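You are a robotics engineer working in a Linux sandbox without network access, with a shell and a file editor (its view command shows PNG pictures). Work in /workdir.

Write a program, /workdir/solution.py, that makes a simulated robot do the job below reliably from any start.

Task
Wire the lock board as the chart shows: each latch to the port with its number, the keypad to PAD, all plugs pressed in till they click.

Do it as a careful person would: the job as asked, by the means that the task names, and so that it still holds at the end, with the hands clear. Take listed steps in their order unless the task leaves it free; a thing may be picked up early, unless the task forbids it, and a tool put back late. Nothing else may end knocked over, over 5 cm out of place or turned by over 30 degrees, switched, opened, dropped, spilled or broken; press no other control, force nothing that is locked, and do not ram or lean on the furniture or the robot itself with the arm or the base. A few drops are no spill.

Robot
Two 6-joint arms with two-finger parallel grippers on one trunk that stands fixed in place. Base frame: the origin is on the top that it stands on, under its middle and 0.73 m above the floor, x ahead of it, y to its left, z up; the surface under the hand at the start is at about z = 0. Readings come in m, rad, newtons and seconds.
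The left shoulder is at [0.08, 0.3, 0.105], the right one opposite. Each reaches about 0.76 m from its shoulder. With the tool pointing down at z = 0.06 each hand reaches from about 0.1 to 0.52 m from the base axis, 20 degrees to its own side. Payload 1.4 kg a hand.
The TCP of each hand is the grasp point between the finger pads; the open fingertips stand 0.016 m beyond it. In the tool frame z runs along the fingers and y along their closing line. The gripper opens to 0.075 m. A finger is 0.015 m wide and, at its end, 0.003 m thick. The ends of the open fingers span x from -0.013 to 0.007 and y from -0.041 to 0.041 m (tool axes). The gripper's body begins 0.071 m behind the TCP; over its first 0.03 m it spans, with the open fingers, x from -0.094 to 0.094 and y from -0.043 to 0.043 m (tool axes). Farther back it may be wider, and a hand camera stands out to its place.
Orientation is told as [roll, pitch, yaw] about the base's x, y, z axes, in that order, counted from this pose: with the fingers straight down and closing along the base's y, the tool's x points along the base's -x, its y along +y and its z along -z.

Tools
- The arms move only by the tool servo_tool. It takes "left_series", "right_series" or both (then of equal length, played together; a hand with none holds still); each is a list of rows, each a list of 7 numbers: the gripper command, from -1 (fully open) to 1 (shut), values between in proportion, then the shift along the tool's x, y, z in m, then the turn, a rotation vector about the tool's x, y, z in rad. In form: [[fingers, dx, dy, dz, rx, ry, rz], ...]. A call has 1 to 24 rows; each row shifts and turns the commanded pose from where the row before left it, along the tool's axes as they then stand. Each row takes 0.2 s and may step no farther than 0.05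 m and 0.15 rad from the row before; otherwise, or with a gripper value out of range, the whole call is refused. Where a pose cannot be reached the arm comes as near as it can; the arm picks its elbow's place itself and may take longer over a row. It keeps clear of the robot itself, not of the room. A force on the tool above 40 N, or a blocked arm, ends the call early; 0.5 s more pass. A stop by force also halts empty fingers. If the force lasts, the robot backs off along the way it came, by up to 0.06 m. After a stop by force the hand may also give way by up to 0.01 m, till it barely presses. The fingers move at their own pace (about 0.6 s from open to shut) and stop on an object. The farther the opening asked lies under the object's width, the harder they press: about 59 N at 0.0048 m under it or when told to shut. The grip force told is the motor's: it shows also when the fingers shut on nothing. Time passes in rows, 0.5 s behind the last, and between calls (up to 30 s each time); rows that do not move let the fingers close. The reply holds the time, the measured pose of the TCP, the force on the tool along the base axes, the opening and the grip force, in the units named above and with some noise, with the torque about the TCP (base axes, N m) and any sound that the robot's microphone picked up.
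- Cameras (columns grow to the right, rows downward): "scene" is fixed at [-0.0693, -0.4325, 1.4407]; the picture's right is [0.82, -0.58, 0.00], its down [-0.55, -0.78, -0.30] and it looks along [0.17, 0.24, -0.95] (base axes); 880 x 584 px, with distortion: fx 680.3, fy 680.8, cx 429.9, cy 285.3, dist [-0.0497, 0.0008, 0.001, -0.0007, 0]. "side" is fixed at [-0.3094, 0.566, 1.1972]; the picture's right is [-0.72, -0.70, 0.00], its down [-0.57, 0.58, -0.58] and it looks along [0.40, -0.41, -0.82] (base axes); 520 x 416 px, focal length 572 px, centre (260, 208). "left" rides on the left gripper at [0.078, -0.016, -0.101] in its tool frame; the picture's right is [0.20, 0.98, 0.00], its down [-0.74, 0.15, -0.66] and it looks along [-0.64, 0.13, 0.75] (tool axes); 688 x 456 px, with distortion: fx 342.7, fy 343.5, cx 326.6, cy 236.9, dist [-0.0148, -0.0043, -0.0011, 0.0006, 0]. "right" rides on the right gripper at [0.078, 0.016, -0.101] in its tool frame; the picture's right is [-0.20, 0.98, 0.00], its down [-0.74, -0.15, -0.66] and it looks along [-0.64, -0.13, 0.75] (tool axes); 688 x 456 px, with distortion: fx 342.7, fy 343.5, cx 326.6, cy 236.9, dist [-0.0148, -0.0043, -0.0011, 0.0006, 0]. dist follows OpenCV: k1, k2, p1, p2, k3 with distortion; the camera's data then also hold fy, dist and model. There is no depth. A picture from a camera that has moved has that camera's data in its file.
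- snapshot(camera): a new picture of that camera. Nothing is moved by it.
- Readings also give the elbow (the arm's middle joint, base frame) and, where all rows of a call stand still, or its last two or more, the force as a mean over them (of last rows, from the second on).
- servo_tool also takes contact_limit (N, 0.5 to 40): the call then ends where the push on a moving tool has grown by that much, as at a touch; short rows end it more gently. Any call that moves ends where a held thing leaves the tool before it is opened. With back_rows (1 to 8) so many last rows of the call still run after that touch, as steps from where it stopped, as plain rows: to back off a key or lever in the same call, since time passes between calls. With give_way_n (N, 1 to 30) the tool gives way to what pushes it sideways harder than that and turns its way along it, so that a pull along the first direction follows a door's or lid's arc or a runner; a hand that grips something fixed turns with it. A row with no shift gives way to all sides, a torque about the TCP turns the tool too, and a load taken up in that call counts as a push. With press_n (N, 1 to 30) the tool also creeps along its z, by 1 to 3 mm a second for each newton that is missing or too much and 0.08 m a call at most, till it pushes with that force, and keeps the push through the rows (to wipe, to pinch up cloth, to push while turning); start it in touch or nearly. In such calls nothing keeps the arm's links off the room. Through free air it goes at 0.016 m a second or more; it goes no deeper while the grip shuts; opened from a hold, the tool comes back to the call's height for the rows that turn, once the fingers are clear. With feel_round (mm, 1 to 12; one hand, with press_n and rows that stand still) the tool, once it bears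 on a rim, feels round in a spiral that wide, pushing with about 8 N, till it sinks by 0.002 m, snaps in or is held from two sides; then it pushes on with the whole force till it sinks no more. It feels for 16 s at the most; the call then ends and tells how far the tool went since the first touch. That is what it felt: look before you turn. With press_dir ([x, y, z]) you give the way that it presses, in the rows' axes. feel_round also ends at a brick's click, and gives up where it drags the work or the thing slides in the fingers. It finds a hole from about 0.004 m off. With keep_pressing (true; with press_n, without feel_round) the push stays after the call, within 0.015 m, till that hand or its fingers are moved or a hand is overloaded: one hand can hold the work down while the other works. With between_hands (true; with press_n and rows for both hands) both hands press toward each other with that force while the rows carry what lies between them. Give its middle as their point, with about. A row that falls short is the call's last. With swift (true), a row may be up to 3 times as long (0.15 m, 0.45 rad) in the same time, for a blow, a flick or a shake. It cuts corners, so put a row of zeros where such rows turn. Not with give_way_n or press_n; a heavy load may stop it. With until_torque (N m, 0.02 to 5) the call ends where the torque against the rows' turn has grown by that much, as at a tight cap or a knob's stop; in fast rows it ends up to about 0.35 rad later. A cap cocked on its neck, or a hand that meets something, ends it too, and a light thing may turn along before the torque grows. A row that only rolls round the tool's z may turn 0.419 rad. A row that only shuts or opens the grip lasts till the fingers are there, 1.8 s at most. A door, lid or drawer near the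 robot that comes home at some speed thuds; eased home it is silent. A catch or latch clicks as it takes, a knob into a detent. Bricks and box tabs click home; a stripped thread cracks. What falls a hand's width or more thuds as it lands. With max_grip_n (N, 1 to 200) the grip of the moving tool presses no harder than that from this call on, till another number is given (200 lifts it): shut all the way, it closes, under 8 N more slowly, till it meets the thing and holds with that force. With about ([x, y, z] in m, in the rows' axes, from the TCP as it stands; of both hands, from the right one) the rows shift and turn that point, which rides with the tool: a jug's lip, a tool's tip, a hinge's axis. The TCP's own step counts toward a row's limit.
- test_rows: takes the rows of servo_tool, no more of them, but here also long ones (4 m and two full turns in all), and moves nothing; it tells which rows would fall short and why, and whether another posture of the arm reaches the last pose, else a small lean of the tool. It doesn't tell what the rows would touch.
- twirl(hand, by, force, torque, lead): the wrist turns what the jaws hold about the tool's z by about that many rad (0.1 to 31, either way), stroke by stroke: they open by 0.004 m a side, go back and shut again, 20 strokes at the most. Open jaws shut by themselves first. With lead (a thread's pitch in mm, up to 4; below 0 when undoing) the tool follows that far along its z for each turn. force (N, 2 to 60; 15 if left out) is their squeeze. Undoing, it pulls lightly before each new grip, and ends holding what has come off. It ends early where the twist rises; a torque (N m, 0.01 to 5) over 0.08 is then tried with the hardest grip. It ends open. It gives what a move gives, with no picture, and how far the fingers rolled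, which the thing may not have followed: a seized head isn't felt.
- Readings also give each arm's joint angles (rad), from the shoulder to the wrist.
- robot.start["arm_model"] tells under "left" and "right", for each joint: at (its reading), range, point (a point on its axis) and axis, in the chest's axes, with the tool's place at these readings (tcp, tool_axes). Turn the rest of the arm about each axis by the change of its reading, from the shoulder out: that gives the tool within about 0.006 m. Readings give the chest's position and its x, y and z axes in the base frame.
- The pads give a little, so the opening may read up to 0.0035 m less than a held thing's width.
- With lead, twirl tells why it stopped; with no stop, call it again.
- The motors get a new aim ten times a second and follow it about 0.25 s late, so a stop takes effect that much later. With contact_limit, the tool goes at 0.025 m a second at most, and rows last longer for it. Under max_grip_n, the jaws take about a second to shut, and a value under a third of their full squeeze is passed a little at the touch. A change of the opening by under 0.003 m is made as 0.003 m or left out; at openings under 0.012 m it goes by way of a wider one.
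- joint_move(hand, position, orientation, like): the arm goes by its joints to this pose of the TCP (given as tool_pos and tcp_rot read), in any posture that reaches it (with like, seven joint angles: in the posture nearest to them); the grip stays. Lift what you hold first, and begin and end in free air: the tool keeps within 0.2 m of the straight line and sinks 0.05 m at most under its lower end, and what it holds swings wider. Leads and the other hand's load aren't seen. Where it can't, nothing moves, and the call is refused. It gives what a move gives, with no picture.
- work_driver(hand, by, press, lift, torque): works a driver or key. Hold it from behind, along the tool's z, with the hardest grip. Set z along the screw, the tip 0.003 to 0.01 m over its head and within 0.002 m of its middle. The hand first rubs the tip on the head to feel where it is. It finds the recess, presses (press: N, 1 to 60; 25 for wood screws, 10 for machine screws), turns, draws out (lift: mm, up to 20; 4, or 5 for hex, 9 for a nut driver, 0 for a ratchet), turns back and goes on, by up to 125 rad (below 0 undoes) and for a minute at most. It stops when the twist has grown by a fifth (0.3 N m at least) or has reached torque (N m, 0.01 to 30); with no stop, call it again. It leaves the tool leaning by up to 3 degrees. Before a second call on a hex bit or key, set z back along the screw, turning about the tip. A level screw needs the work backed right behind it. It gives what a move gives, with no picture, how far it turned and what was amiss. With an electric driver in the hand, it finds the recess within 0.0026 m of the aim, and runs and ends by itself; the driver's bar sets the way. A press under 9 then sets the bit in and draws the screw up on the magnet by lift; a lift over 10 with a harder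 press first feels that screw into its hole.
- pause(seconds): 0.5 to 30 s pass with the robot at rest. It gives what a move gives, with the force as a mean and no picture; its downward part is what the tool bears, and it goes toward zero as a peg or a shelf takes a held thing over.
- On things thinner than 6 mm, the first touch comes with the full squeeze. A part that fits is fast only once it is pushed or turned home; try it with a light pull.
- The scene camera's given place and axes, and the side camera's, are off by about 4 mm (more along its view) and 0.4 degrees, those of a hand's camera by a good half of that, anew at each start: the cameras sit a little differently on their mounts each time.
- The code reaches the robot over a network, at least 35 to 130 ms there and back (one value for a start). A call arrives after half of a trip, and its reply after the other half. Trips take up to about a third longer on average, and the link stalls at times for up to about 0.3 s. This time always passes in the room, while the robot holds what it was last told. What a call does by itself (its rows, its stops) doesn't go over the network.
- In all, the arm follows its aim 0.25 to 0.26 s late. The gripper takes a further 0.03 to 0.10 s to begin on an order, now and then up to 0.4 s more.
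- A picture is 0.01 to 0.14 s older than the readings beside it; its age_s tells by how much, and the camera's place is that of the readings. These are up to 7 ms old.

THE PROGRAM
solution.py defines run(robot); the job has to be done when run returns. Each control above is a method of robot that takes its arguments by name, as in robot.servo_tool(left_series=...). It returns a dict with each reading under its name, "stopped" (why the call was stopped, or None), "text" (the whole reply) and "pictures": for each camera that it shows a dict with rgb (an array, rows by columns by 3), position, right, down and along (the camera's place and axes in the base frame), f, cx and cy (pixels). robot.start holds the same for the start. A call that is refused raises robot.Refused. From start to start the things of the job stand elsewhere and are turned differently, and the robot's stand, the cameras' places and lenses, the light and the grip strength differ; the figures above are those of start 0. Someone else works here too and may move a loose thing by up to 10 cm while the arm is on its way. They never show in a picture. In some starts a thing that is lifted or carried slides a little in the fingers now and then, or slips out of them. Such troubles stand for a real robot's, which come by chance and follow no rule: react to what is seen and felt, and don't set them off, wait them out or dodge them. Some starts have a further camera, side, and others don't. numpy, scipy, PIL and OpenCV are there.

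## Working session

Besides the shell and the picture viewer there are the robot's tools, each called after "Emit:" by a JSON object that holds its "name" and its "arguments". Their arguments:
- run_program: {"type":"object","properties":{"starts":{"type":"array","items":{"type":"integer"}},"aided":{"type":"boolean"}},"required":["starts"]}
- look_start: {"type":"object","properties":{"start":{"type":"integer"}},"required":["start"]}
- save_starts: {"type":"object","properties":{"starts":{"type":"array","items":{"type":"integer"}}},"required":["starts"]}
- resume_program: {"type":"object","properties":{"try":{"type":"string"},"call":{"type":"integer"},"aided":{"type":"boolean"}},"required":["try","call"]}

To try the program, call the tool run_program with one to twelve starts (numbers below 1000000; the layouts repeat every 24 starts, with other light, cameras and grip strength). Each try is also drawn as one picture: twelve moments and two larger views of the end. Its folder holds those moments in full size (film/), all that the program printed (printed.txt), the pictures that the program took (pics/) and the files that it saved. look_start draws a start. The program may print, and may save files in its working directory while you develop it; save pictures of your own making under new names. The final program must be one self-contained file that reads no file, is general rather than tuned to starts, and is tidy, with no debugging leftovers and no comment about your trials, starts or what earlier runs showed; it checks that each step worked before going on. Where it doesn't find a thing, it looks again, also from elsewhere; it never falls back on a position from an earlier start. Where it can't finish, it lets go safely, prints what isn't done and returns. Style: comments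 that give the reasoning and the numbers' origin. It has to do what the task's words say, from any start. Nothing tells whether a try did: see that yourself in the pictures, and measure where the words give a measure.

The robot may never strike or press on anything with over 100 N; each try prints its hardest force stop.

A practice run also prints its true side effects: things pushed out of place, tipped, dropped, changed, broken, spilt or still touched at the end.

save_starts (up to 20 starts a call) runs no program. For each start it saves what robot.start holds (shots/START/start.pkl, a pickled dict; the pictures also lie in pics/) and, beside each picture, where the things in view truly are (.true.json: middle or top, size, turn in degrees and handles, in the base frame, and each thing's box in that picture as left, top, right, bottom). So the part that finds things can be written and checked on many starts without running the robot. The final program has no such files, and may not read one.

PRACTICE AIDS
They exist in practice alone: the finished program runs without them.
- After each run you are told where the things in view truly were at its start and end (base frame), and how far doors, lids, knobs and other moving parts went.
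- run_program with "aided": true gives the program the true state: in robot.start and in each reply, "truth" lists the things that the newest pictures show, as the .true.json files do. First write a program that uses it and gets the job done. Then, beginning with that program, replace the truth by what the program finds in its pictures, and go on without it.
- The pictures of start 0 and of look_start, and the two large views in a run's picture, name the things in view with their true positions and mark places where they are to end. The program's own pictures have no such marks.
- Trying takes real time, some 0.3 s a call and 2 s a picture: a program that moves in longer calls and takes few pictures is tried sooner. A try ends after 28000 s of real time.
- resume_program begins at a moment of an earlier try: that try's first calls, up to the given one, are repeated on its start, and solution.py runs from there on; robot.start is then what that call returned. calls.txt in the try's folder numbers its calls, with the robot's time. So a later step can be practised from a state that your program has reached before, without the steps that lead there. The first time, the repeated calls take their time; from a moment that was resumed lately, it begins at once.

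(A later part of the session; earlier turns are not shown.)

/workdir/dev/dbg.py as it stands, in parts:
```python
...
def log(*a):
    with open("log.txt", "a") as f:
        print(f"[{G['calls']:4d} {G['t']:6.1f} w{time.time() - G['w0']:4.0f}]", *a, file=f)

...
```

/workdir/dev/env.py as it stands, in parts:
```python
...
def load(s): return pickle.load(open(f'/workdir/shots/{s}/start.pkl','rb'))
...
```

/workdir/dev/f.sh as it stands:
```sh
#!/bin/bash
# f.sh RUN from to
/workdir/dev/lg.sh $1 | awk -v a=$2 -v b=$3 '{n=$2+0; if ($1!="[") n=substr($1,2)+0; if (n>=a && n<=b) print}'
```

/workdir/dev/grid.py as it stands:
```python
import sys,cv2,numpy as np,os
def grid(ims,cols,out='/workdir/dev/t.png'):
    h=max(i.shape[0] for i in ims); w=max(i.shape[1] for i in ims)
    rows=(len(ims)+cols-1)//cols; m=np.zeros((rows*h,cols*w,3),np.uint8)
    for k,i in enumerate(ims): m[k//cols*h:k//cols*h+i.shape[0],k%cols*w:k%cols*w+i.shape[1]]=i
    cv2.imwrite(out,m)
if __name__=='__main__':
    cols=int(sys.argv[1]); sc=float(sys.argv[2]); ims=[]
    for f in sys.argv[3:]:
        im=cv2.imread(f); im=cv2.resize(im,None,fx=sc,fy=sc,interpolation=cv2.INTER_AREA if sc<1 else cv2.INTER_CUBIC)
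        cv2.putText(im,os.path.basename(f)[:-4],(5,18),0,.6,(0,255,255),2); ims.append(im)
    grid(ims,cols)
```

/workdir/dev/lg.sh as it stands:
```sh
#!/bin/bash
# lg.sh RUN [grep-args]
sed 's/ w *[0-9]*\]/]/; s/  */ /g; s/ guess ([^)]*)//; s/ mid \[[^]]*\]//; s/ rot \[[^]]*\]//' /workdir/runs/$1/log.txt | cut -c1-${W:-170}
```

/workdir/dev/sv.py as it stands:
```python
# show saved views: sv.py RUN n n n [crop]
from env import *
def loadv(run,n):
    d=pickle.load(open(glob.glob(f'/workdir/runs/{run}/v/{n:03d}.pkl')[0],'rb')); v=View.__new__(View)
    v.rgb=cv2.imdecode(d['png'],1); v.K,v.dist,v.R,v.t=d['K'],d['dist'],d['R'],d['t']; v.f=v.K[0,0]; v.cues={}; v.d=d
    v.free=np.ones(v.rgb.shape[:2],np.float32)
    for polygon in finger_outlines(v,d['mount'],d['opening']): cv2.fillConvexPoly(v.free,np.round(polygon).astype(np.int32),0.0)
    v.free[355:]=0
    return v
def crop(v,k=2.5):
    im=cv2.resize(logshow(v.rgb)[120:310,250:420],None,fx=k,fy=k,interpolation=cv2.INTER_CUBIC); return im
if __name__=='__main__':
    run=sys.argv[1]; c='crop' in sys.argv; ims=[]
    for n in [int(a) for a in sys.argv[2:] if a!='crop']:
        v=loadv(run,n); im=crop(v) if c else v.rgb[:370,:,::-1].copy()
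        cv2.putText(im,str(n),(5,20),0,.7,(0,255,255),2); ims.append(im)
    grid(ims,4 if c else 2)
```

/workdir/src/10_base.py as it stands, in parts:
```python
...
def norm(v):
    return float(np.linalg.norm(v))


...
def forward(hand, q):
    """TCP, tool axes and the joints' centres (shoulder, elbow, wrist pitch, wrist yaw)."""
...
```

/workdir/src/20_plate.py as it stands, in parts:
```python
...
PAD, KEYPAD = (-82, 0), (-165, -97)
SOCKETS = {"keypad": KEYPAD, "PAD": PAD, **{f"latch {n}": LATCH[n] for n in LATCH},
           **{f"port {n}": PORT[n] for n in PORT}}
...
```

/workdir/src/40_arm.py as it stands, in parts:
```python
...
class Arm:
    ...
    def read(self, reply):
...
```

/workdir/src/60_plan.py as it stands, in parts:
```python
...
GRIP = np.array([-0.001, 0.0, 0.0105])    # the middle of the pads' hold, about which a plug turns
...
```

View /workdir/dev/t.png

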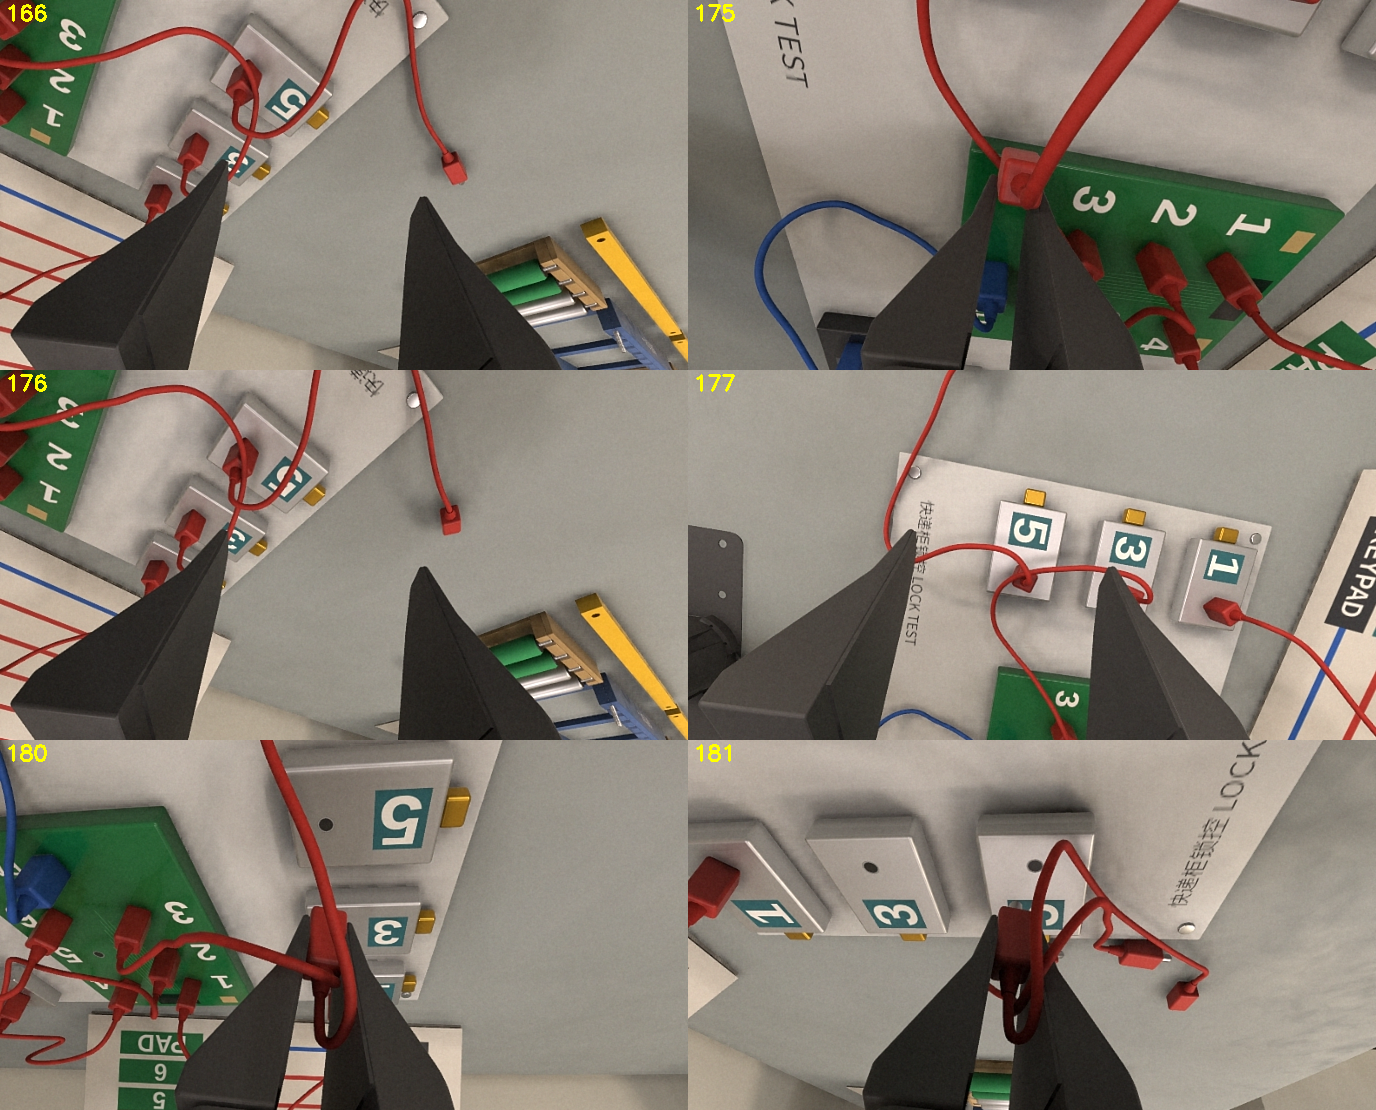

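```bash
cd /workdir/dev; cat > turns.py <<'E'
import re,glob,sys,collections
T=collections.defaultdict(collections.Counter); I=collections.defaultdict(collections.Counter); S=collections.defaultdict(collections.Counter)
for f in sorted(sum([glob.glob(f'/workdir/runs/{a}*/log.txt') for a in sys.argv[1:]],[])):
    if '105' in f: continue
    for b in re.split(r'(?m)^(?=.*=== CONNECT)',open(f).read())[1:]:
        m=re.match(r'\[ *(\d+) .*=== CONNECT (red|blue) (latch \d|port \d|PAD|keypad) ',b)
        if not m: continue
        second='  END ' in b
        t=re.search(r'TURN \(x(\S+) y\S+ z(\S+) a(-?\d+)( n)?\) -> (\S+) at \[ *(\S+) +(\S+)',b)
        r=re.search(r'RECOVER.*Setback: (.*)',b); i=re.search(r'INSERT (\w+ ?\d?) \(x(\S+) y\S+ z(\S+) a(-?\d+)( n)?\) facing (\S+)',b)
        pop=b.count('pop')>('LAYOUT' in b)
        if t:
            a=int(t[3]); k='neg' if a<-30 else '<55' if a<55 else '<75' if a<75 else '<90' if a<90 else '90+'
            res='ok' if i else r[1][-14:] if r else '?'
            T[k,second][res]+=1
            S[float(t[6]),float(t[7])]['ok' if not r and not pop else 'pop' if pop else 'bad']+=1
        if i:
            a=int(i[4]); k='<5' if a<5 else '<20' if a<20 else '<30' if a<30 else '<36' if a<36 else '36+'
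            I[m[2],k]['ok' if not r else r[1].split('into')[0][-14:]]+=1
            if pop: I[m[2],k]['pop']+=1
            if b.count(' land ')>5: I[m[2],k]['slow']+=1
for D in (T,I,S):
    for k in sorted(D): print(k,dict(D[k]))
E
python3 turns.py 039 041 043 044
```

```text
('90+', False) {' as it is held': 3, 'e measured one': 1, 'ok': 57, 'in the fingers': 1}
('90+', True) {'ok': 38, 'left hand back': 2, ' as it is held': 2, 'e measured one': 1}
('<55', False) {'ok': 28}
('<55', True) {'ok': 7, 'e measured one': 1}
('<75', False) {'ok': 90, ' as it is held': 1, 'e measured one': 1}
('<75', True) {'ok': 77, ' as it is held': 2, 'e measured one': 3}
('<90', False) {'e measured one': 2, 'ok': 161, 'in the fingers': 1, ' as it is held': 1}
('<90', True) {'ok': 193, 'e measured one': 3, ' as it is held': 6, 'ight hand back': 1, 'in the fingers': 1}
('neg', False) {'ok': 10}
('neg', True) {' as it is held': 2, 'ok': 37, 'e measured one': 1}
('blue', '36+') {'ok': 24, 'oes not click ': 4, 'slow': 6}
('blue', '<20') {'ok': 25, 'slow': 1, 'in the fingers': 1, 'pop': 1}
('blue', '<30') {'ok': 29, 'oes not click ': 4, 'slow': 5}
('blue', '<36') {'ok': 34, 'oes not click ': 4, 'slow': 7, 'pop': 1}
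('blue', '<5') {'ok': 5}
('red', '36+') {'ok': 149, 'pop': 4, 'slow': 21, 'oes not click ': 3}
('red', '<20') {'ok': 91, 'oes not click ': 1, 'slow': 5, 'e measured one': 1, 'pop': 2}
('red', '<30') {'ok': 201, 'left hand back': 2, 'pop': 3, 'slow': 6}
('red', '<36') {'e measured one': 2, 'ok': 175, 'slow': 10, 'left hand back': 1, 'oes not click ': 4, 'pop': 2}
('red', '<5') {'ok': 35, 'pop': 4, 'oes not click ': 4, 'slow': 5, 'does not reach': 1}
(-124.0, 150.0) {'ok': 1}
(-124.0, 185.0) {'ok': 1}
(-115.5, 202.0) {'ok': 60, 'bad': 9, 'pop': 2}
(-112.0, -132.0) {'bad': 3, 'ok': 60, 'pop': 1}
(-112.0, 132.0) {'ok': 12, 'bad': 1}
(-104.0, -40.0) {'ok': 4}
(-84.0, -132.0) {'bad': 1, 'ok': 42}
(-84.0, 132.0) {'ok': 19, 'bad': 1}
(-80.5, -202.0) {'ok': 83, 'bad': 8}
(-80.5, 202.0) {'ok': 36, 'bad': 6, 'pop': 1}
(-80.0, -70.0) {'ok': 37, 'bad': 5}
(-80.0, 70.0) {'ok': 31, 'bad': 6, 'pop': 5}
(-35.5, -202.0) {'ok': 22, 'bad': 1, 'pop': 1}
(-35.5, 202.0) {'ok': 44, 'bad': 1}
(-32.0, -132.0) {'ok': 31}
(-32.0, 132.0) {'ok': 7}
(-25.0, -70.0) {'ok': 21, 'pop': 2, 'bad': 3}
(-25.0, 70.0) {'ok': 9, 'bad': 2, 'pop': 1}
(-4.0, -132.0) {'ok': 9, 'bad': 2}
(-4.0, 132.0) {'ok': 9, 'bad': 1}
(-0.5, -202.0) {'bad': 3, 'pop': 1, 'ok': 23}
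(-0.5, 202.0) {'ok': 33}
(25.0, -70.0) {'ok': 12}
(25.0, 70.0) {'ok': 7, 'bad': 3}
(44.5, -202.0) {'ok': 3}
(44.5, 202.0) {'ok': 10, 'bad': 1}
(48.0, -132.0) {'ok': 2}
(79.5, -202.0) {'ok': 1}
(88.0, -180.0) {'ok': 13}
(88.0, 180.0) {'ok': 20, 'pop': 1}
```

```bash
cd /workdir/dev; W=165 ./f.sh 044_start110 955 1052 | grep -v "  hang \|rise \|settled\|plugs (\|cp source\|best of 1.*q1.00\| v[0-9]* left" | cut -c1-130 | head -70;  W=165 ./f.sh 044_start110 955 1052 | grep -o "^.\{6\}.* v[0-9]* " | tr -d '\n' | sed 's/ [0-9.]*\]//g'
```

```text
[ 955 1523.2] !! servo_tool heard snap stopped None
[ 955 1523.2] bear [ -0. -0. -18.] aim [-98. 150. 9.] got [-99.7 149.8 7. ] F [ 0.5 -1.2 19.5]
[ 959 1527.5] === CONNECT red port 5 latch 5
[ 963 1534.1] trace [-171.9 257.1 8.4] 0.70; last [-331.9 184.8 179.9] zmax 180
[ 963 1534.1] END r[-171.9 257.1 8.4] hd77 tl90 y0.0 q0.93
[ 963 1534.1] best of 1: 12.8 r[-171.9 257.1 8.4] hd77 tl90 y0.0 q0.93 left [-174.2 248.8 16. ] f-103 t-25 r-0
[ 965 1539.7] track r[-175.7 258.7 6. ] hd78 tl90 y0.0 q0.81 
[ 965 1539.7] grasp 9.9 [-177.4 251.5 14.9] f-102 t-15 r1 (x-4.9 y0.0 z10.5 a-75) 0.032
[ 967 1541.5] track r[-175.5 258.2 5.8] hd77 tl91 y0.0 q0.78 
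[ 972 1547.1] held (x-5.3 y-0.0 z11.1 a-75) q0.86 span 15.0 tip [-172.3 280.2 57.3] 
[ 972 1547.1] TURN (x-5.3 y-0.0 z11.1 a-75) -> 5 at [-80. 70. 18.] way [ 0. -1. 0.] tilts [ 22.5 -10. ]
[ 975 1553.7] held (x-5.7 y-0.1 z11.7 a-75) q0.95 span 15.0 tip [-82.6 74.3 29.1] TRUE[-65.4 83. 39.7] hd-269 tl54
[ 977 1556.5] bear [ 0.1 -4. 0. ] aim [-80. 62.2 15.1] got [-81.4 58.3 15.6] F [-2. 3.8 -2. ]
[ 979 1557.4] held (x-2.0 y0.1 z14.6 a-48) q0.56 span 14.9 tip [-83. 72.4 30.2] TRUE[-65.7 73. 47.7] hd89 tl26
[ 979 1557.4] held (x-1.7 y0.0 z14.1 a-48) q0.57 span 14.9 tip [-83.1 72.6 30.8] TRUE[-65.7 73. 47.7] hd89 tl26
[ 981 1560.5] bear [ 0.1 -2.8 0. ] aim [-80. 62.2 13.2] got [-81.8 63.6 14.1] F [ 0.1 0.1 -1.4]
[ 983 1561.5] held (x0.9 y0.1 z13.1 a-35) q0.77 span 14.9 tip [-82.9 72. 32. ] TRUE[-65.8 72. 48.7] hd90 tl26
[ 986 1565.1] bear [ 0.1 -3.2 0. ] aim [-80. 61.2 13.7] got [-80.4 62.9 14.8] F [ 1. 1.6 -1.6]
[ 988 1566.0] held (x4.2 y-0.2 z12.6 a-19) q0.67 span 14.9 tip [-80.3 72.9 34.2] TRUE[-62.9 68.9 50.7] hd-270 tl19
[ 990 1568.9] bear [ 0.1 -3.8 0. ] aim [-80. 58.5 11.4] got [-80.7 60.3 14. ] F [ 2.9 1.8 -0.6]
[ 992 1569.8] held (x8.4 y-0.3 z10.8 a0) q0.75 span 14.9 tip [-80.6 73.4 33.4] TRUE[-64. 65.9 50.7] hd90 tl7
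[ 993 1571.0] INSERT port 5 (x8.4 y-0.3 z10.8 a0) facing 272
[ 996 1579.0] held (x8.0 y0.1 z13.2 a-4) q0.63 span 14.8 tip [ 7.1 -23.2 50.1] TRUE[ 20.5 -36.1 69.7] hd-91 tl3
[ 997 1582.1] land [ 7.1 -32.5 18.1] F [-1.1 -1.2 4.4]
[ 998 1582.1] held (x7.8 y0.0 z12.0 a3) q0.75 span 14.8 tip [ 7.4 -36.2 20.6] TRUE[ 20.2 -45.1 38.7] hd-91 tl9
[ 998 1582.1] GAUGED (x6.4 y0.3 z14.5 a3) tip [ 7.1 -35. 18. ]
[ 999 1585.2] land [ -0.1 -23.4 16.2] F [-0.2 -0.1 3.4]
[1001 1587.2] bear [ -0. -0. -18.] aim [ 0. -28. 9.] got [ -3.1 -24.3 12.4] F [ 2.3 3. 22.7]
[1002 1589.0] bear [ -0. -0. -26.] aim [ 0. -28. 9.] got [ -5.3 -23.8 7.4] F [-0.6 3.2 26.3]
[1005 1591.5] held (x6.8 y0.1 z13.6 a3) q0.64 span 14.8 tip [ -1.6 -23.6 35.1] TRUE[ 12.5 -35.8 55.7] hd-90 tl1
[1006 1594.7] land [-10.9 -28.7 16. ] F [-3.5 0. 4.4]
[1007 1594.7] held (x6.8 y0.0 z13.4 a3) q0.77 span 14.8 tip [-11. -28.7 17.4] TRUE[ 2.4 -40.5 37.8] hd-91 tl1
[1007 1594.7] GAUGED (x7.2 y-0.1 z12.7 a3) tip [-10.9 -29. 18. ]
[1008 1597.9] land [ 0.3 -27.4 17.2] F [ 1.1 -0.6 3.9]
[1010 1600.9] land [ 0.2 -25.4 17.6] F [-1.8 -0.4 3.3]
[1012 1603.9] land [ 0.1 -28.5 17.4] F [ 1.5 -1.5 3.4]
[1014 1606.8] land [ -0.7 -32.4 18.5] F [-0.2 -1.1 4.1]
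[1016 1609.8] land [ 0.5 -31.3 18. ] F [-0.8 0.8 5.1]
[1018 1612.8] land [ 2.7 -26.6 18.2] F [0.7 0.8 5.7]
[1020 1615.8] land [ -3.2 -28.8 18.2] F [-2.1 -0.5 2.3]
[1022 1618.8] land [ -0.4 -23.1 18.7] F [-2.6 0.9 4.6]
[1024 1621.8] land [ 1.5 -32.4 18.1] F [-0.1 0.4 5.5]
[1027 1623.3] held (x6.6 y0.1 z13.5 a3) q0.75 span 14.8 tip [ -1.1 -31.4 35. ] TRUE[ 12.3 -43.8 54.8] hd-91 tl0
[1028 1626.4] land [ 7. -26.8 15.9] F [0.6 0. 6.1]
[1029 1626.4] held (x6.8 y0.0 z13.5 a3) q0.82 span 14.8 tip [ 7.1 -26.6 17.2] TRUE[ 20.4 -39.1 37.8] hd-91 tl0
[1029 1626.4] GAUGED (x7.2 y-0.1 z12.7 a3) tip [ 7.2 -27.1 18. ]
[1030 1629.5] land [ 0. -27.9 16.9] F [ 0.9 -0.8 4.3]
[1032 1632.5] land [ -0.3 -29. 17.5] F [-0.7 -0.1 1.3]
[1034 1635.5] land [ 0.6 -21.9 18.3] F [ 0.4 -0.7 6.2]
[1036 1638.4] land [ 0.2 -25.8 18.1] F [1.9 0.1 4.2]
[1038 1641.4] land [ -0.6 -30.6 17.5] F [ 0. -0.3 5.3]
[1040 1644.4] land [ 3.4 -28.8 18.2] F [-3.4 0.4 4.2]
[1042 1647.4] land [ -0.1 -27.7 17.9] F [-2. 0.4 2.6]
[1044 1650.3] land [ 4.3 -26.9 18.3] F [-0.7 -1.7 3.3]
[1046 1653.3] land [ -0.3 -28.4 17.6] F [-1.3 0.4 3. ]
[1048 1655.1] RECOVER <run_path>.Setback: the plug does not click into port 5
[1050 1658.6] !! servo_tool heard pop stopped None
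[ 961 v269 [ 963 v270 [ 965 v271 [ 967 v272 [ 972 v273 [ 975 v274 [ 979 v275 [ 983 v276 [ 988 v277 [ 992 v278 [ 996 v279 [ 998 v280 [1000 v281 [1005 v282 [1007 v283 [1009 v284 [1011 v285 [1013 v286 [1015 v287 [1017 v288 [1019 v289 [1021 v290 [1023 v291 [1025 v292 [1027 v293 [1029 v294 [1031 v295 [1033 v296 [1035 v297 [1037 v298 [1039 v299 [1041 v300 [1043 v301 [1045 v302 [1047 v303 
```

```bash
cd /workdir/dev; python3 sv.py 044_start110 270 273 279 281 290 303
```

```text
(no output)
```

View /workdir/dev/t.png

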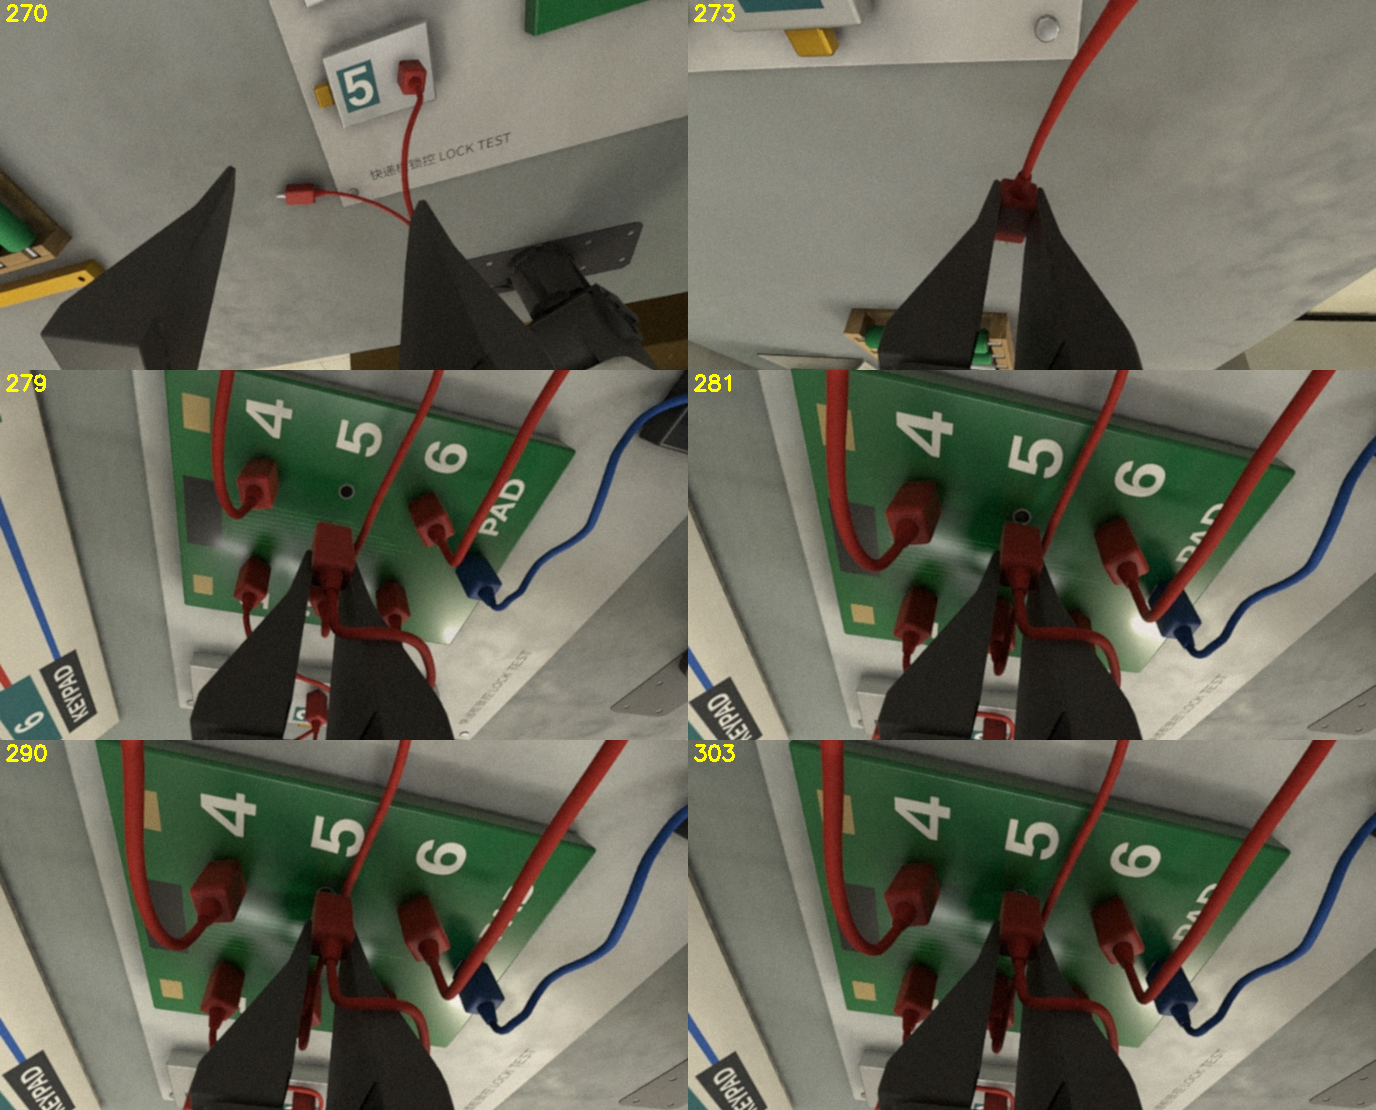

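```bash
cd /workdir/dev; cat > lay2.py <<'E'
from env import *
import re,collections
R=collections.defaultdict(list)
for f in sorted(sum([glob.glob(f'/workdir/runs/{a}*/log.txt') for a in sys.argv[1:]],[])):
    B=re.split(r'(?m)^(?=.*=== CONNECT)',open(f).read())[1:]
    for b,c in zip(B,B[1:]):
        l=re.search(r'LAYING \[ *(\S+) +(\S+) ',b); i=re.search(r'INSERT (latch \d|keypad|port \d|PAD) .*facing (\S+)',b)
        e=re.search(r'  END [rb]\[ *(\S+) +(\S+) +(\S+)\] hd(\S+) tl(\S+)',c)
        if not(l and i and e) or 'RECOVER' in b: continue
        h=np.array(SOCKETS[i[1]],float); a=np.array([float(l[1]),float(l[2])]); p=np.array([float(e[1]),float(e[2])])
        u=(a-h)/norm(a-h); n=np.array([-u[1],u[0]]); nom=D(np.arctan2(u[1],u[0]))
        cost=re.search(r'best of 1: (\S+)',c); arm=re.findall(r' v\d+ (left|right)',b)[-1]
        g=re.search(r'grasp \S+ .*a(-?\d+)( n)?\)',c)
        R[i[1]].append(f"{f[18:-8][-3:]} {arm[0]} aim {a[0]:4.0f},{a[1]:4.0f} d{norm(a-h):3.0f} nom{nom:4.0f} f{i[2]:>3} | along {(p-a)@u:4.0f} side {(p-a)@n:4.0f} dhd {(float(e[4])-nom+180)%360-180:4.0f} tl{e[5]} cost {cost[1] if cost else ''} a{g[1] if g else ''}")
for k in sorted(R):
    print(k); print('\n'.join(R[k]))
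E
python3 lay2.py 044
```

```text
PAD
113 l aim -160, 110 d135 nom 125 f180 | along   51 side   -7 dhd   51 tl88 cost 14.9 a65
keypad
105 r aim -160,  50 d147 nom  88 f270 | along   42 side   -7 dhd  -16 tl91 cost 7.5 a55
108 r aim -260,-190 d133 nom-136 f270 | along   -6 side  -38 dhd    7 tl90 cost 9.9 a65
109 l aim -260,-190 d133 nom-136 f 90 | along   -9 side   13 dhd  -43 tl88 cost 8.2 a75
110 r aim -160,  50 d147 nom  88 f272 | along   69 side  -93 dhd  141 tl85 cost 10.8 a-85
110 l aim -260,-190 d133 nom-136 f182 | along    6 side  -13 dhd   23 tl90 cost 10.4 a65
110 l aim -260,-190 d133 nom-136 f 92 | along  -40 side  -65 dhd  178 tl78 cost 9.7 a75
111 l aim -260,-190 d133 nom-136 f 90 | along  -18 side    9 dhd  -48 tl89 cost 8.1 a55
113 r aim -160,  50 d147 nom  88 f270 | along  -12 side    7 dhd   95 tl90 cost 8.6 a85
115 r aim -160,  50 d147 nom  88 f270 | along   70 side    5 dhd  -28 tl91 cost 9.1 a55
117 r aim -160,  50 d147 nom  88 f270 | along   22 side   -6 dhd   60 tl90 cost 7.7 a85
119 l aim -260,-190 d133 nom-136 f 90 | along  -16 side   10 dhd  -48 tl89 cost 8.0 a75
t99 r aim -160,  50 d147 nom  88 f270 | along   29 side   14 dhd   -7 tl90 cost 7.4 a55
latch 1
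100 l aim  -60, 270 d171 nom 135 f225 | along   -9 side    8 dhd   39 tl90 cost 9.4 a85
105 l aim  -60, 270 d171 nom 135 f255 | along   17 side    6 dhd  -33 tl90 cost 8.5 a65
105 l aim  -20, 310 d180 nom 117 f165 | along  -47 side   -1 dhd   38 tl76 cost 11.7 a65
105 l aim  -60, 270 d171 nom 135 f240 | along  -30 side    2 dhd  -63 tl91 cost 9.9 a75
105 l aim  -60, 290 d186 nom 131 f240 | along  -70 side  -31 dhd   31 tl91 cost 11.4 a85
105 l aim  -60, 290 d186 nom 131 f240 | along  -36 side  -10 dhd  -71 tl87 cost 11.7 a-55
105 l aim  -60, 290 d186 nom 131 f240 | along -113 side  -48 dhd -152 tl90 cost 10.6 a75
106 l aim   20, 270 d127 nom 109 f195 | along   -1 side  -10 dhd   48 tl90 cost 10.6 a95
108 l aim  -20, 310 d180 nom 117 f240 | along    0 side    1 dhd   37 tl90 cost 11.0 a85
109 l aim   20, 270 d127 nom 109 f240 | along    8 side    3 dhd   52 tl90 cost 10.8 a95
110 l aim  -80, 270 d186 nom 140 f257 | along    2 side   36 dhd   43 tl90 cost 9.5 a85
111 l aim  -60, 270 d171 nom 135 f255 | along   16 side   54 dhd   48 tl90 cost 10.0 a85
113 l aim  -60, 270 d171 nom 135 f210 | along   -3 side   42 dhd   35 tl90 cost 10.4 a95
115 l aim    0, 290 d153 nom 114 f240 | along   35 side   36 dhd   31 tl90 cost 12.4 a85
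117 l aim  -60, 270 d171 nom 135 f225 | along   -0 side   30 dhd   42 tl90 cost 9.7 a85
119 l aim  -60, 270 d171 nom 135 f255 | along   -7 side  -29 dhd   32 tl90 cost 9.5 a85
t99 l aim  -60, 270 d171 nom 135 f255 | along   20 side  -12 dhd  -35 tl90 cost 8.9 a65
latch 2
100 l aim   20,-270 d127 nom-109 f105 | along   30 side  -18 dhd   50 tl89 cost 13.4 a-65
105 r aim  -60,-250 d158 nom-141 f255 | along  -52 side   25 dhd   -8 tl80 cost 8.9 a85
105 l aim   20,-270 d127 nom-109 f120 | along  -12 side   -9 dhd  -50 tl94 cost 11.1 a
106 r aim    0,-310 d172 nom-111 f150 | along   -5 side   56 dhd   -6 tl90 cost 13.1 a85
108 r aim    0,-310 d172 nom-111 f180 | along   15 side   10 dhd  -27 tl98 cost inf a25
108 r aim  -60,-290 d186 nom-131 f210 | along  -17 side  -45 dhd  -45 tl90 cost 12.3 a95
109 r aim    0,-270 d135 nom-117 f195 | along  -14 side    2 dhd  -47 tl93 cost inf a25
110 l aim  -60,-290 d186 nom-131 f107 | along    5 side   15 dhd  -24 tl90 cost 10.5 a85
111 l aim    0,-310 d172 nom-111 f120 | along   42 side   31 dhd   19 tl90 cost 12.4 a75
113 r aim  -40,-310 d190 nom-123 f210 | along  -48 side   41 dhd  -19 tl88 cost inf a25
113 l aim  -40,-310 d190 nom-123 f120 | along    9 side    3 dhd  -12 tl90 cost 11.9 a75
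115 r aim   20,-270 d127 nom-109 f195 | along  -15 side    6 dhd  -49 tl90 cost 12.6 a85
117 l aim    0,-290 d153 nom-114 f120 | along   43 side   19 dhd   38 tl87 cost 13.6 a-65
119 r aim   40,-270 d122 nom-100 f195 | along  -22 side   -4 dhd  -65 tl90 cost 13.1 a95
latch 3
100 l aim  -60, 270 d127 nom 109 f255 | along   13 side   22 dhd   65 tl90 cost 8.8 a85
106 l aim    0, 290 d141 nom  83 f210 | along  -13 side   23 dhd   56 tl90 cost 10.0 a85
108 l aim  -60, 270 d127 nom 109 f240 | along  -14 side   15 dhd   46 tl90 cost 9.5 a85
108 l aim  -20, 290 d140 nom  91 f240 | along  -27 side  -24 dhd  -42 tl90 cost 14.8 a-85
109 l aim  -60, 270 d127 nom 109 f240 | along   61 side  -18 dhd  -43 tl90 cost 12.2 a-65
110 l aim  -60, 270 d127 nom 109 f227 | along   -6 side   13 dhd   42 tl91 cost 9.6 a85
111 l aim  -60, 270 d127 nom 109 f255 | along    9 side   23 dhd   67 tl90 cost 8.8 a85
113 l aim -100, 310 d180 nom 117 f255 | along  -13 side   21 dhd   49 tl91 cost 9.8 a85
115 l aim -140, 270 d171 nom 135 f225 | along   -0 side   43 dhd   46 tl90 cost 9.3 a75
117 l aim -140, 270 d171 nom 135 f255 | along    9 side    7 dhd   39 tl90 cost 9.8 a85
117 l aim -140, 290 d186 nom 131 f135 | along  -29 side   13 dhd   32 tl90 cost 8.8 a75
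117 l aim  -80, 290 d153 nom 114 f255 | along   -5 side   35 dhd   83 tl90 cost 9.6 a85
119 l aim  -60, 270 d127 nom 109 f255 | along   -0 side   24 dhd   67 tl90 cost 8.8 a85
t99 l aim  -60, 270 d127 nom 109 f255 | along   10 side  -12 dhd   48 tl90 cost 8.8 a75
latch 4
100 l aim  -60,-270 d127 nom-109 f105 | along    3 side    4 dhd  -39 tl90 cost 9.3 a85
105 l aim -140,-270 d171 nom-135 f 90 | along    2 side  -15 dhd  -48 tl90 cost 9.6 a85
106 r aim  -60,-270 d127 nom-109 f135 | along   23 side  114 dhd   62 tl89 cost 14.0 a75
108 r aim -140,-290 d186 nom-131 f285 | along  -59 side   16 dhd    1 tl82 cost 9.7 a75
109 l aim -140,-290 d186 nom-131 f105 | along   -5 side    0 dhd  -40 tl90 cost 10.2 a85
110 l aim -140,-290 d186 nom-131 f 92 | along   -8 side   42 dhd   -6 tl88 cost 8.7 a55
111 l aim -160,-270 d186 nom-140 f 90 | along  -27 side   12 dhd  -24 tl90 cost 9.1 a75
113 l aim  -40,-270 d122 nom-100 f105 | along  -17 side   -1 dhd   51 tl90 cost 12.9 a-75
115 l aim  -20,-290 d140 nom -91 f150 | along  -26 side    9 dhd  -41 tl89 cost 9.1 a75
117 r aim -100,-290 d162 nom-120 f210 | along  -27 side   18 dhd  -32 tl89 cost 11.8 a95
119 l aim  -60,-270 d127 nom-109 f105 | along   29 side  -46 dhd  -59 tl90 cost 9.5 a85
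latch 5
100 l aim -140, 270 d127 nom 109 f255 | along   32 side  -54 dhd  -64 tl90 cost 12.7 a-55
106 l aim -140, 270 d127 nom 109 f195 | along  -23 side   10 dhd   55 tl90 cost 11.6 a75
108 l aim -200, 310 d190 nom 123 f255 | along  -43 side   -5 dhd   66 tl90 cost 11.6 a75
108 l aim -140, 270 d127 nom 109 f300 | along  -12 side    1 dhd -131 tl60 cost 5.8 a25
109 l aim -140, 270 d127 nom 109 f300 | along   53 side   54 dhd   -3 tl90 cost 10.6 a55
110 l aim -140, 270 d127 nom 109 f257 | along   -2 side   34 dhd  -32 tl90 cost 12.8 a-75
111 l aim -140, 270 d127 nom 109 f255 | along   35 side  -44 dhd  -57 tl94 cost 12.9 a-65
113 l aim -140, 270 d127 nom 109 f255 | along   71 side   17 dhd  -11 tl90 cost 13.5 a85
115 l aim -140, 270 d127 nom 109 f255 | along    8 side    9 dhd   62 tl90 cost 9.4 a75
117 l aim -140, 270 d127 nom 109 f255 | along   56 side  -19 dhd  -31 tl93 cost 13.7 a-65
119 l aim -140, 270 d127 nom 109 f255 | along   26 side   59 dhd   36 tl90 cost 9.5 a75
t99 l aim -140, 270 d127 nom 109 f255 | along   26 side  -67 dhd  -59 tl90 cost 14.1 a-65
latch 6
105 r aim -140,-270 d127 nom-109 f195 | along    9 side   22 dhd  -31 tl90 cost 11.0 a75
106 r aim -100,-290 d140 nom -91 f135 | along  -15 side  -20 dhd  -31 tl92 cost 9.8 a75
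108 r aim -140,-270 d127 nom-109 f180 | along    1 side   35 dhd  -29 tl90 cost 9.6 a65
109 r aim -140,-270 d127 nom-109 f195 | along   71 side    2 dhd   28 tl87 cost 13.2 a-55
110 r aim -140,-270 d127 nom-109 f197 | along   18 side  -12 dhd  -53 tl90 cost 9.0 a75
111 l aim -240,-270 d186 nom-140 f105 | along    5 side  -38 dhd   27 tl92 cost 11.8 a75
113 r aim -140,-270 d127 nom-109 f195 | along   -9 side   -6 dhd  -53 tl90 cost 9.8 a85
115 r aim -140,-270 d127 nom-109 f195 | along   -5 side   -0 dhd   52 tl90 cost 12.4 a-65
117 l aim -140,-270 d127 nom-109 f105 | along   34 side  -62 dhd  -49 tl87 cost 9.0 a75
119 l aim -140,-270 d127 nom-109 f 75 | along  -34 side    3 dhd -126 tl90 cost 11.3 a85
t99 r aim -140,-270 d127 nom-109 f195 | along   57 side  -25 dhd  169 tl113 cost 15.1 a-75
port 5
110 l aim -140, -50 d142 nom-171 f 92 | along   85 side   22 dhd  -44 tl46 cost 19.2 a35
113 l aim -140, -50 d142 nom-171 f105 | along  -24 side   -7 dhd -120 tl92 cost 16.1 a95
```

```bash
cd /workdir/dev; cat > drag2.py <<'E'
from env import *
import re,collections
R=collections.defaultdict(list)
for f in sorted(sum([glob.glob(f'/workdir/runs/{a}*/log.txt') for a in sys.argv[1:]],[])):
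    B=re.split(r'(?m)^(?=.*=== CONNECT)',open(f).read())[1:]
    for b,c in zip(B,B[1:]):
        i=re.search(r'INSERT (latch \d|keypad) .*facing (\S+)',b); s=re.search(r'cp source \[ *(\S+) +(\S+)',b)
        e=re.search(r'  END [rb]\[ *(\S+) +(\S+) +(\S+)\] hd(\S+) tl(\S+)',c)
        if not(i and e and s) or 'RECOVER' in b or 'LAYING [' in b or '  END' in b: continue
        h=np.array(SOCKETS[i[1]],float); p=np.array([float(e[1]),float(e[2])]); src=np.array([float(s[1]),float(s[2])])
        nom=D(np.arctan2(*(p-h)[::-1])); sd=D(np.arctan2(*(src-h)[::-1]))
        R[i[1]].append((norm(src-h),norm(p-h),(float(e[4])-nom+180)%360-180,(nom-sd+180)%360-180))
A=np.array(sum(R.values(),[]))
for lo,hi in ((0,170),(170,200),(200,230),(230,260),(260,300),(300,600)):
    a=A[(A[:,0]>=lo)&(A[:,0]<hi)]; print(lo,hi,len(a),'dist',np.percentile(a[:,1],[10,50,90]).round(),'|dhd|',np.percentile(abs(a[:,2]),[25,50,75,90]).round(),'|ddir|',np.percentile(abs(a[:,3]),[50,90]).round())
E
python3 drag2.py 039 041 043
```

```text
0 170 57 dist [ 79. 103. 162.] |dhd| [32. 42. 53. 68.] |ddir| [17. 32.]
170 200 58 dist [ 84. 122. 191.] |dhd| [29. 34. 42. 53.] |ddir| [13. 34.]
200 230 36 dist [ 86. 157. 195.] |dhd| [29. 32. 38. 44.] |ddir| [13. 29.]
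230 260 28 dist [ 88. 171. 192.] |dhd| [31. 35. 41. 46.] |ddir| [11. 31.]
260 300 7 dist [152. 202. 242.] |dhd| [21. 29. 38. 48.] |ddir| [ 7. 36.]
300 600 26 dist [135. 171. 228.] |dhd| [22. 37. 51. 67.] |ddir| [28. 37.]
```

```bash
cd /workdir/dev; cat > dev_route.py <<'E'
from env import *
import re,collections
rows=[]
for f in sorted(sum([glob.glob(f'/workdir/runs/{a}*/log.txt') for a in sys.argv[1:]],[])):
    run=f[:-8]
    for b in re.split(r'(?m)^(?=.*=== CONNECT)',open(f).read())[1:]:
        m=re.match(r'\[ *(\d+) .*=== CONNECT (red|blue) (latch \d|port \d|PAD|keypad) (latch \d|port \d|PAD|keypad)',b)
        if not m or '  END ' not in b or 'LAYOUT' in b: continue
        L=b.splitlines()
        for i,l in enumerate(L):
            if ' TURN ' in l or ' INSERT ' in l:
                pre=[re.search(r' v(\d+) ',x) for x in L[:i]]; pre=[x for x in pre if x]
                k=next((j for j in range(i,len(L)) if re.search(r' v(\d+) ',L[j])),None)
                pop=any('pop' in x for x in L[i:k]); 
                if k is None: 
                    if pop: print('pop without view',run[-12:],m[1]); 
                    continue
                a=pickle.load(open(f'{run}/v/{int(pre[-1][1]):03d}.pkl','rb')); c=pickle.load(open(f"{run}/v/{int(re.search(r' v(\d+) ',L[k])[1]):03d}.pkl",'rb'))
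                P=np.array([ (lambda r:r[0]+r[1]@GRIP)(forward(a['hand'],q)) for q in np.linspace(a['q'],c['q'],21)])
                u=(P[-1]-P[0])[:2]; s=np.clip((P[:,:2]-P[0,:2])@u/(u@u+1e-9),0,1)
                dev=np.linalg.norm(P[:,:2]-P[0,:2]-s[:,None]*u,axis=1).max()
                off=a['pose'][0]-forward(a['hand'],a['q'])[0]
                an=a['plate'][0][:2]+np.array(SOCKETS[m[4]])/1000
                d=np.linalg.norm(P[:,:2]+off[:2]-an,axis=1)
                rows.append((dev*1000,d.max()*1000,max(d[0],d[-1])*1000,pop,run[-12:],m[1],m[3],'T' if 'TURN' in l else 'I'))
A=np.array([r[:4] for r in rows],float)
print(len(A),'dev pct',np.percentile(A[:,0],[50,75,90,97]).round(),'dmax',np.percentile(A[:,1],[50,90,97,100]).round())
for r in rows:
    if r[3] or r[0]>75 or r[1]>240: print('%3.0f %3.0f %3.0f'%r[:3],*r[3:])
E
python3 dev_route.py 039 041 043 044
```

```text
pop without view 044_start113 1079
777 dev pct [11. 18. 28. 37.] dmax [138. 204. 219. 257.]
 24 247 247 False /039_start54 246 PAD T
 22 257 257 False /041_start37 424 port 2 T
  8 249 249 False /041_start43 52 PAD T
  9 243 243 False /041_start46 48 PAD T
 11 242 242 False /043_start70 44 PAD T
  1 216 216 True /043_start72 683 port 5 T
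 14 243 243 False /043_start77 42 PAD T
 25 255 255 False 044_start100 305 port 2 T
  3 244 244 False 044_start113 995 latch 5 T
 14 147 147 True 044_start113 1270 latch 5 T
 26 224 217 True 044_start115 77 PAD T
```

```bash
cd /workdir/dev; W=165 ./f.sh 044_start108 660 700 | grep -v "  hang \|rise \|settled\|plugs (\|cp source\|best of 1.*q1.00" | cut -c1-130 | tail -32; python3 sv.py 044_start108 186 187 189 190
```

```text
[ 675 1102.2] held (x-7.5 y-0.2 z14.6 a35 n) q0.55 span 13.8 tip [-4.8 -6.8 18.4] TRUE[-23. -4. 41.] hd-253 tl6
[ 675 1102.2] held (x-7.6 y-0.2 z15.0 a34 n) q0.53 span 13.8 tip [-4.3 -6.6 18.2] TRUE[-23. -4. 41.] hd-253 tl6
[ 675 1102.2] GAUGED (x-7.6 y-0.2 z15.2 a35 n) tip [-4.5 -6.7 18. ]
[ 676 1105.6] land [ -3.1 -15.7 18.1] F [-3.4 5.2 13.1]
[ 677 1105.6] v187 left [-16.8 -20.3 47.8] f-164 t-36 r3 marks 5 d[ 0.6 0.9 -0.2] TIP [ -2.5 -14.8 18. ]
[ 678 1108.7] land [ -5. -20.3 18. ] F [-1.3 5.5 16.4]
[ 679 1108.7] v188 left [-18.8 -24.4 48.2] f-164 t-34 r2 marks 5 d[-0. 0.6 -0. ] TIP [ -5. -19.6 17.9]
[ 680 1111.8] land [ -3.4 -22.4 18. ] F [-5.8 7.8 16.6]
[ 681 1111.8] v189 left [-17.4 -26.3 48.1] f-165 t-35 r1 marks 5 d[ 0.2 0.3 -0.1] TIP [ -3.2 -22. 17.9]
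[ 682 1115.0] !! servo_tool heard pop stopped None
[ 682 1115.0] land [ 10.6 -59.2 18. ] F [-2.6 1.8 11.1]
[ 683 1115.0] v190 left [ -4.8 -59.5 47.6] f-166 t-35 r-7 marks 7 d[ 0. -0.5 -0.3] TIP [ 10.7 -59.8 17.8]
[ 684 1118.2] land [ 5.1 -50. 18.2] F [-0.3 -3.6 7. ]
[ 685 1118.2] v191 left [-10.9 -53. 47.6] f-167 t-35 r-5 marks 5 d[-0.8 -2.3 -0.6] TIP [ 4.3 -52.3 17.6]
[ 686 1121.3] land [ -0.3 -27.6 17.1] F [-1.3 -0.7 4.3]
[ 687 1121.3] v192 left [-14.4 -31.7 47.4] f-165 t-35 r-0 marks 4 d[ 0.2 -0.4 0.2] TIP [ -0.1 -28. 17.3]
[ 688 1124.4] land [ 2.5 -29.4 17.8] F [ 1. -2.5 8.9]
[ 689 1124.4] v193 left [-12.3 -33. 47.9] f-166 t-35 r-0 marks 6 d[-0.4 -0.1 -0.1] TIP [ 2.1 -29.5 17.7]
[ 690 1127.5] land [ 3.3 -28.4 17.9] F [-3.1 -0.1 7.1]
[ 691 1127.5] v194 left [-11.4 -32.3 48. ] f-165 t-35 r-0 marks 6 d[-0.1 -0.3 0. ] TIP [ 3.2 -28.7 17.9]
[ 692 1130.6] land [ 1.3 -27.3 17.5] F [-2.9 -0.8 5.8]
[ 693 1130.6] v195 left [-12.9 -30.7 47.6] f-165 t-35 r0 marks 6 d[0.3 0.3 0. ] TIP [ 1.6 -27. 17.5]
[ 695 1132.3] v196 left [-14.8 -29.5 66.5] f-165 t-34 r0 marks 6 d[-0.2 -0.2 -0.1] 
[ 695 1132.3] held (x-7.2 y-0.1 z14.6 a38 n) q0.61 span 13.8 tip [ -2.5 -26.1 36.5] TRUE[-20. -21.1 58.9] hd-254 tl1
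[ 696 1135.5] land [ -0.1 -18.7 18.2] F [-2.2 1.5 6.7]
[ 697 1135.5] v197 left [-14.2 -21.9 46.9] f-165 t-39 r-0 marks 6 d[ 0.4 0.4 -0.2] TIP [ 0.4 -18.3 18. ]
[ 697 1135.5] held (x-6.8 y-0.0 z14.2 a42 n) q0.43 span 13.8 tip [ -1.6 -18.7 18.2] TRUE[-19. -13.1 40.9] hd-254 tl3 TRUE[ 22. -23
[ 697 1135.5] held (x-3.8 y0.2 z8.9 a66 n) q0.58 span 13.8 tip [-15.8 -22.3 22.8] TRUE[-19. -13.1 40.9] hd-254 tl3
[ 697 1135.5] GAUGED (x-4.4 y0.9 z15.6 a66 n) tip [-11.4 -20.5 18. ]
[ 698 1139.3] land [ 7.6 -45.1 43.1] F [-6.6 4.5 31.3]
[ 699 1139.3] v198 left [ -8.2 -48.7 67.2] f-169 t-67 r-1 marks 0 d[0. 0. 0.] TIP [ 7.6 -45.1 43.1]
[ 700 1142.3] land [ 1.9 -29.7 41.4] F [-6.5 4.2 33. ]
```

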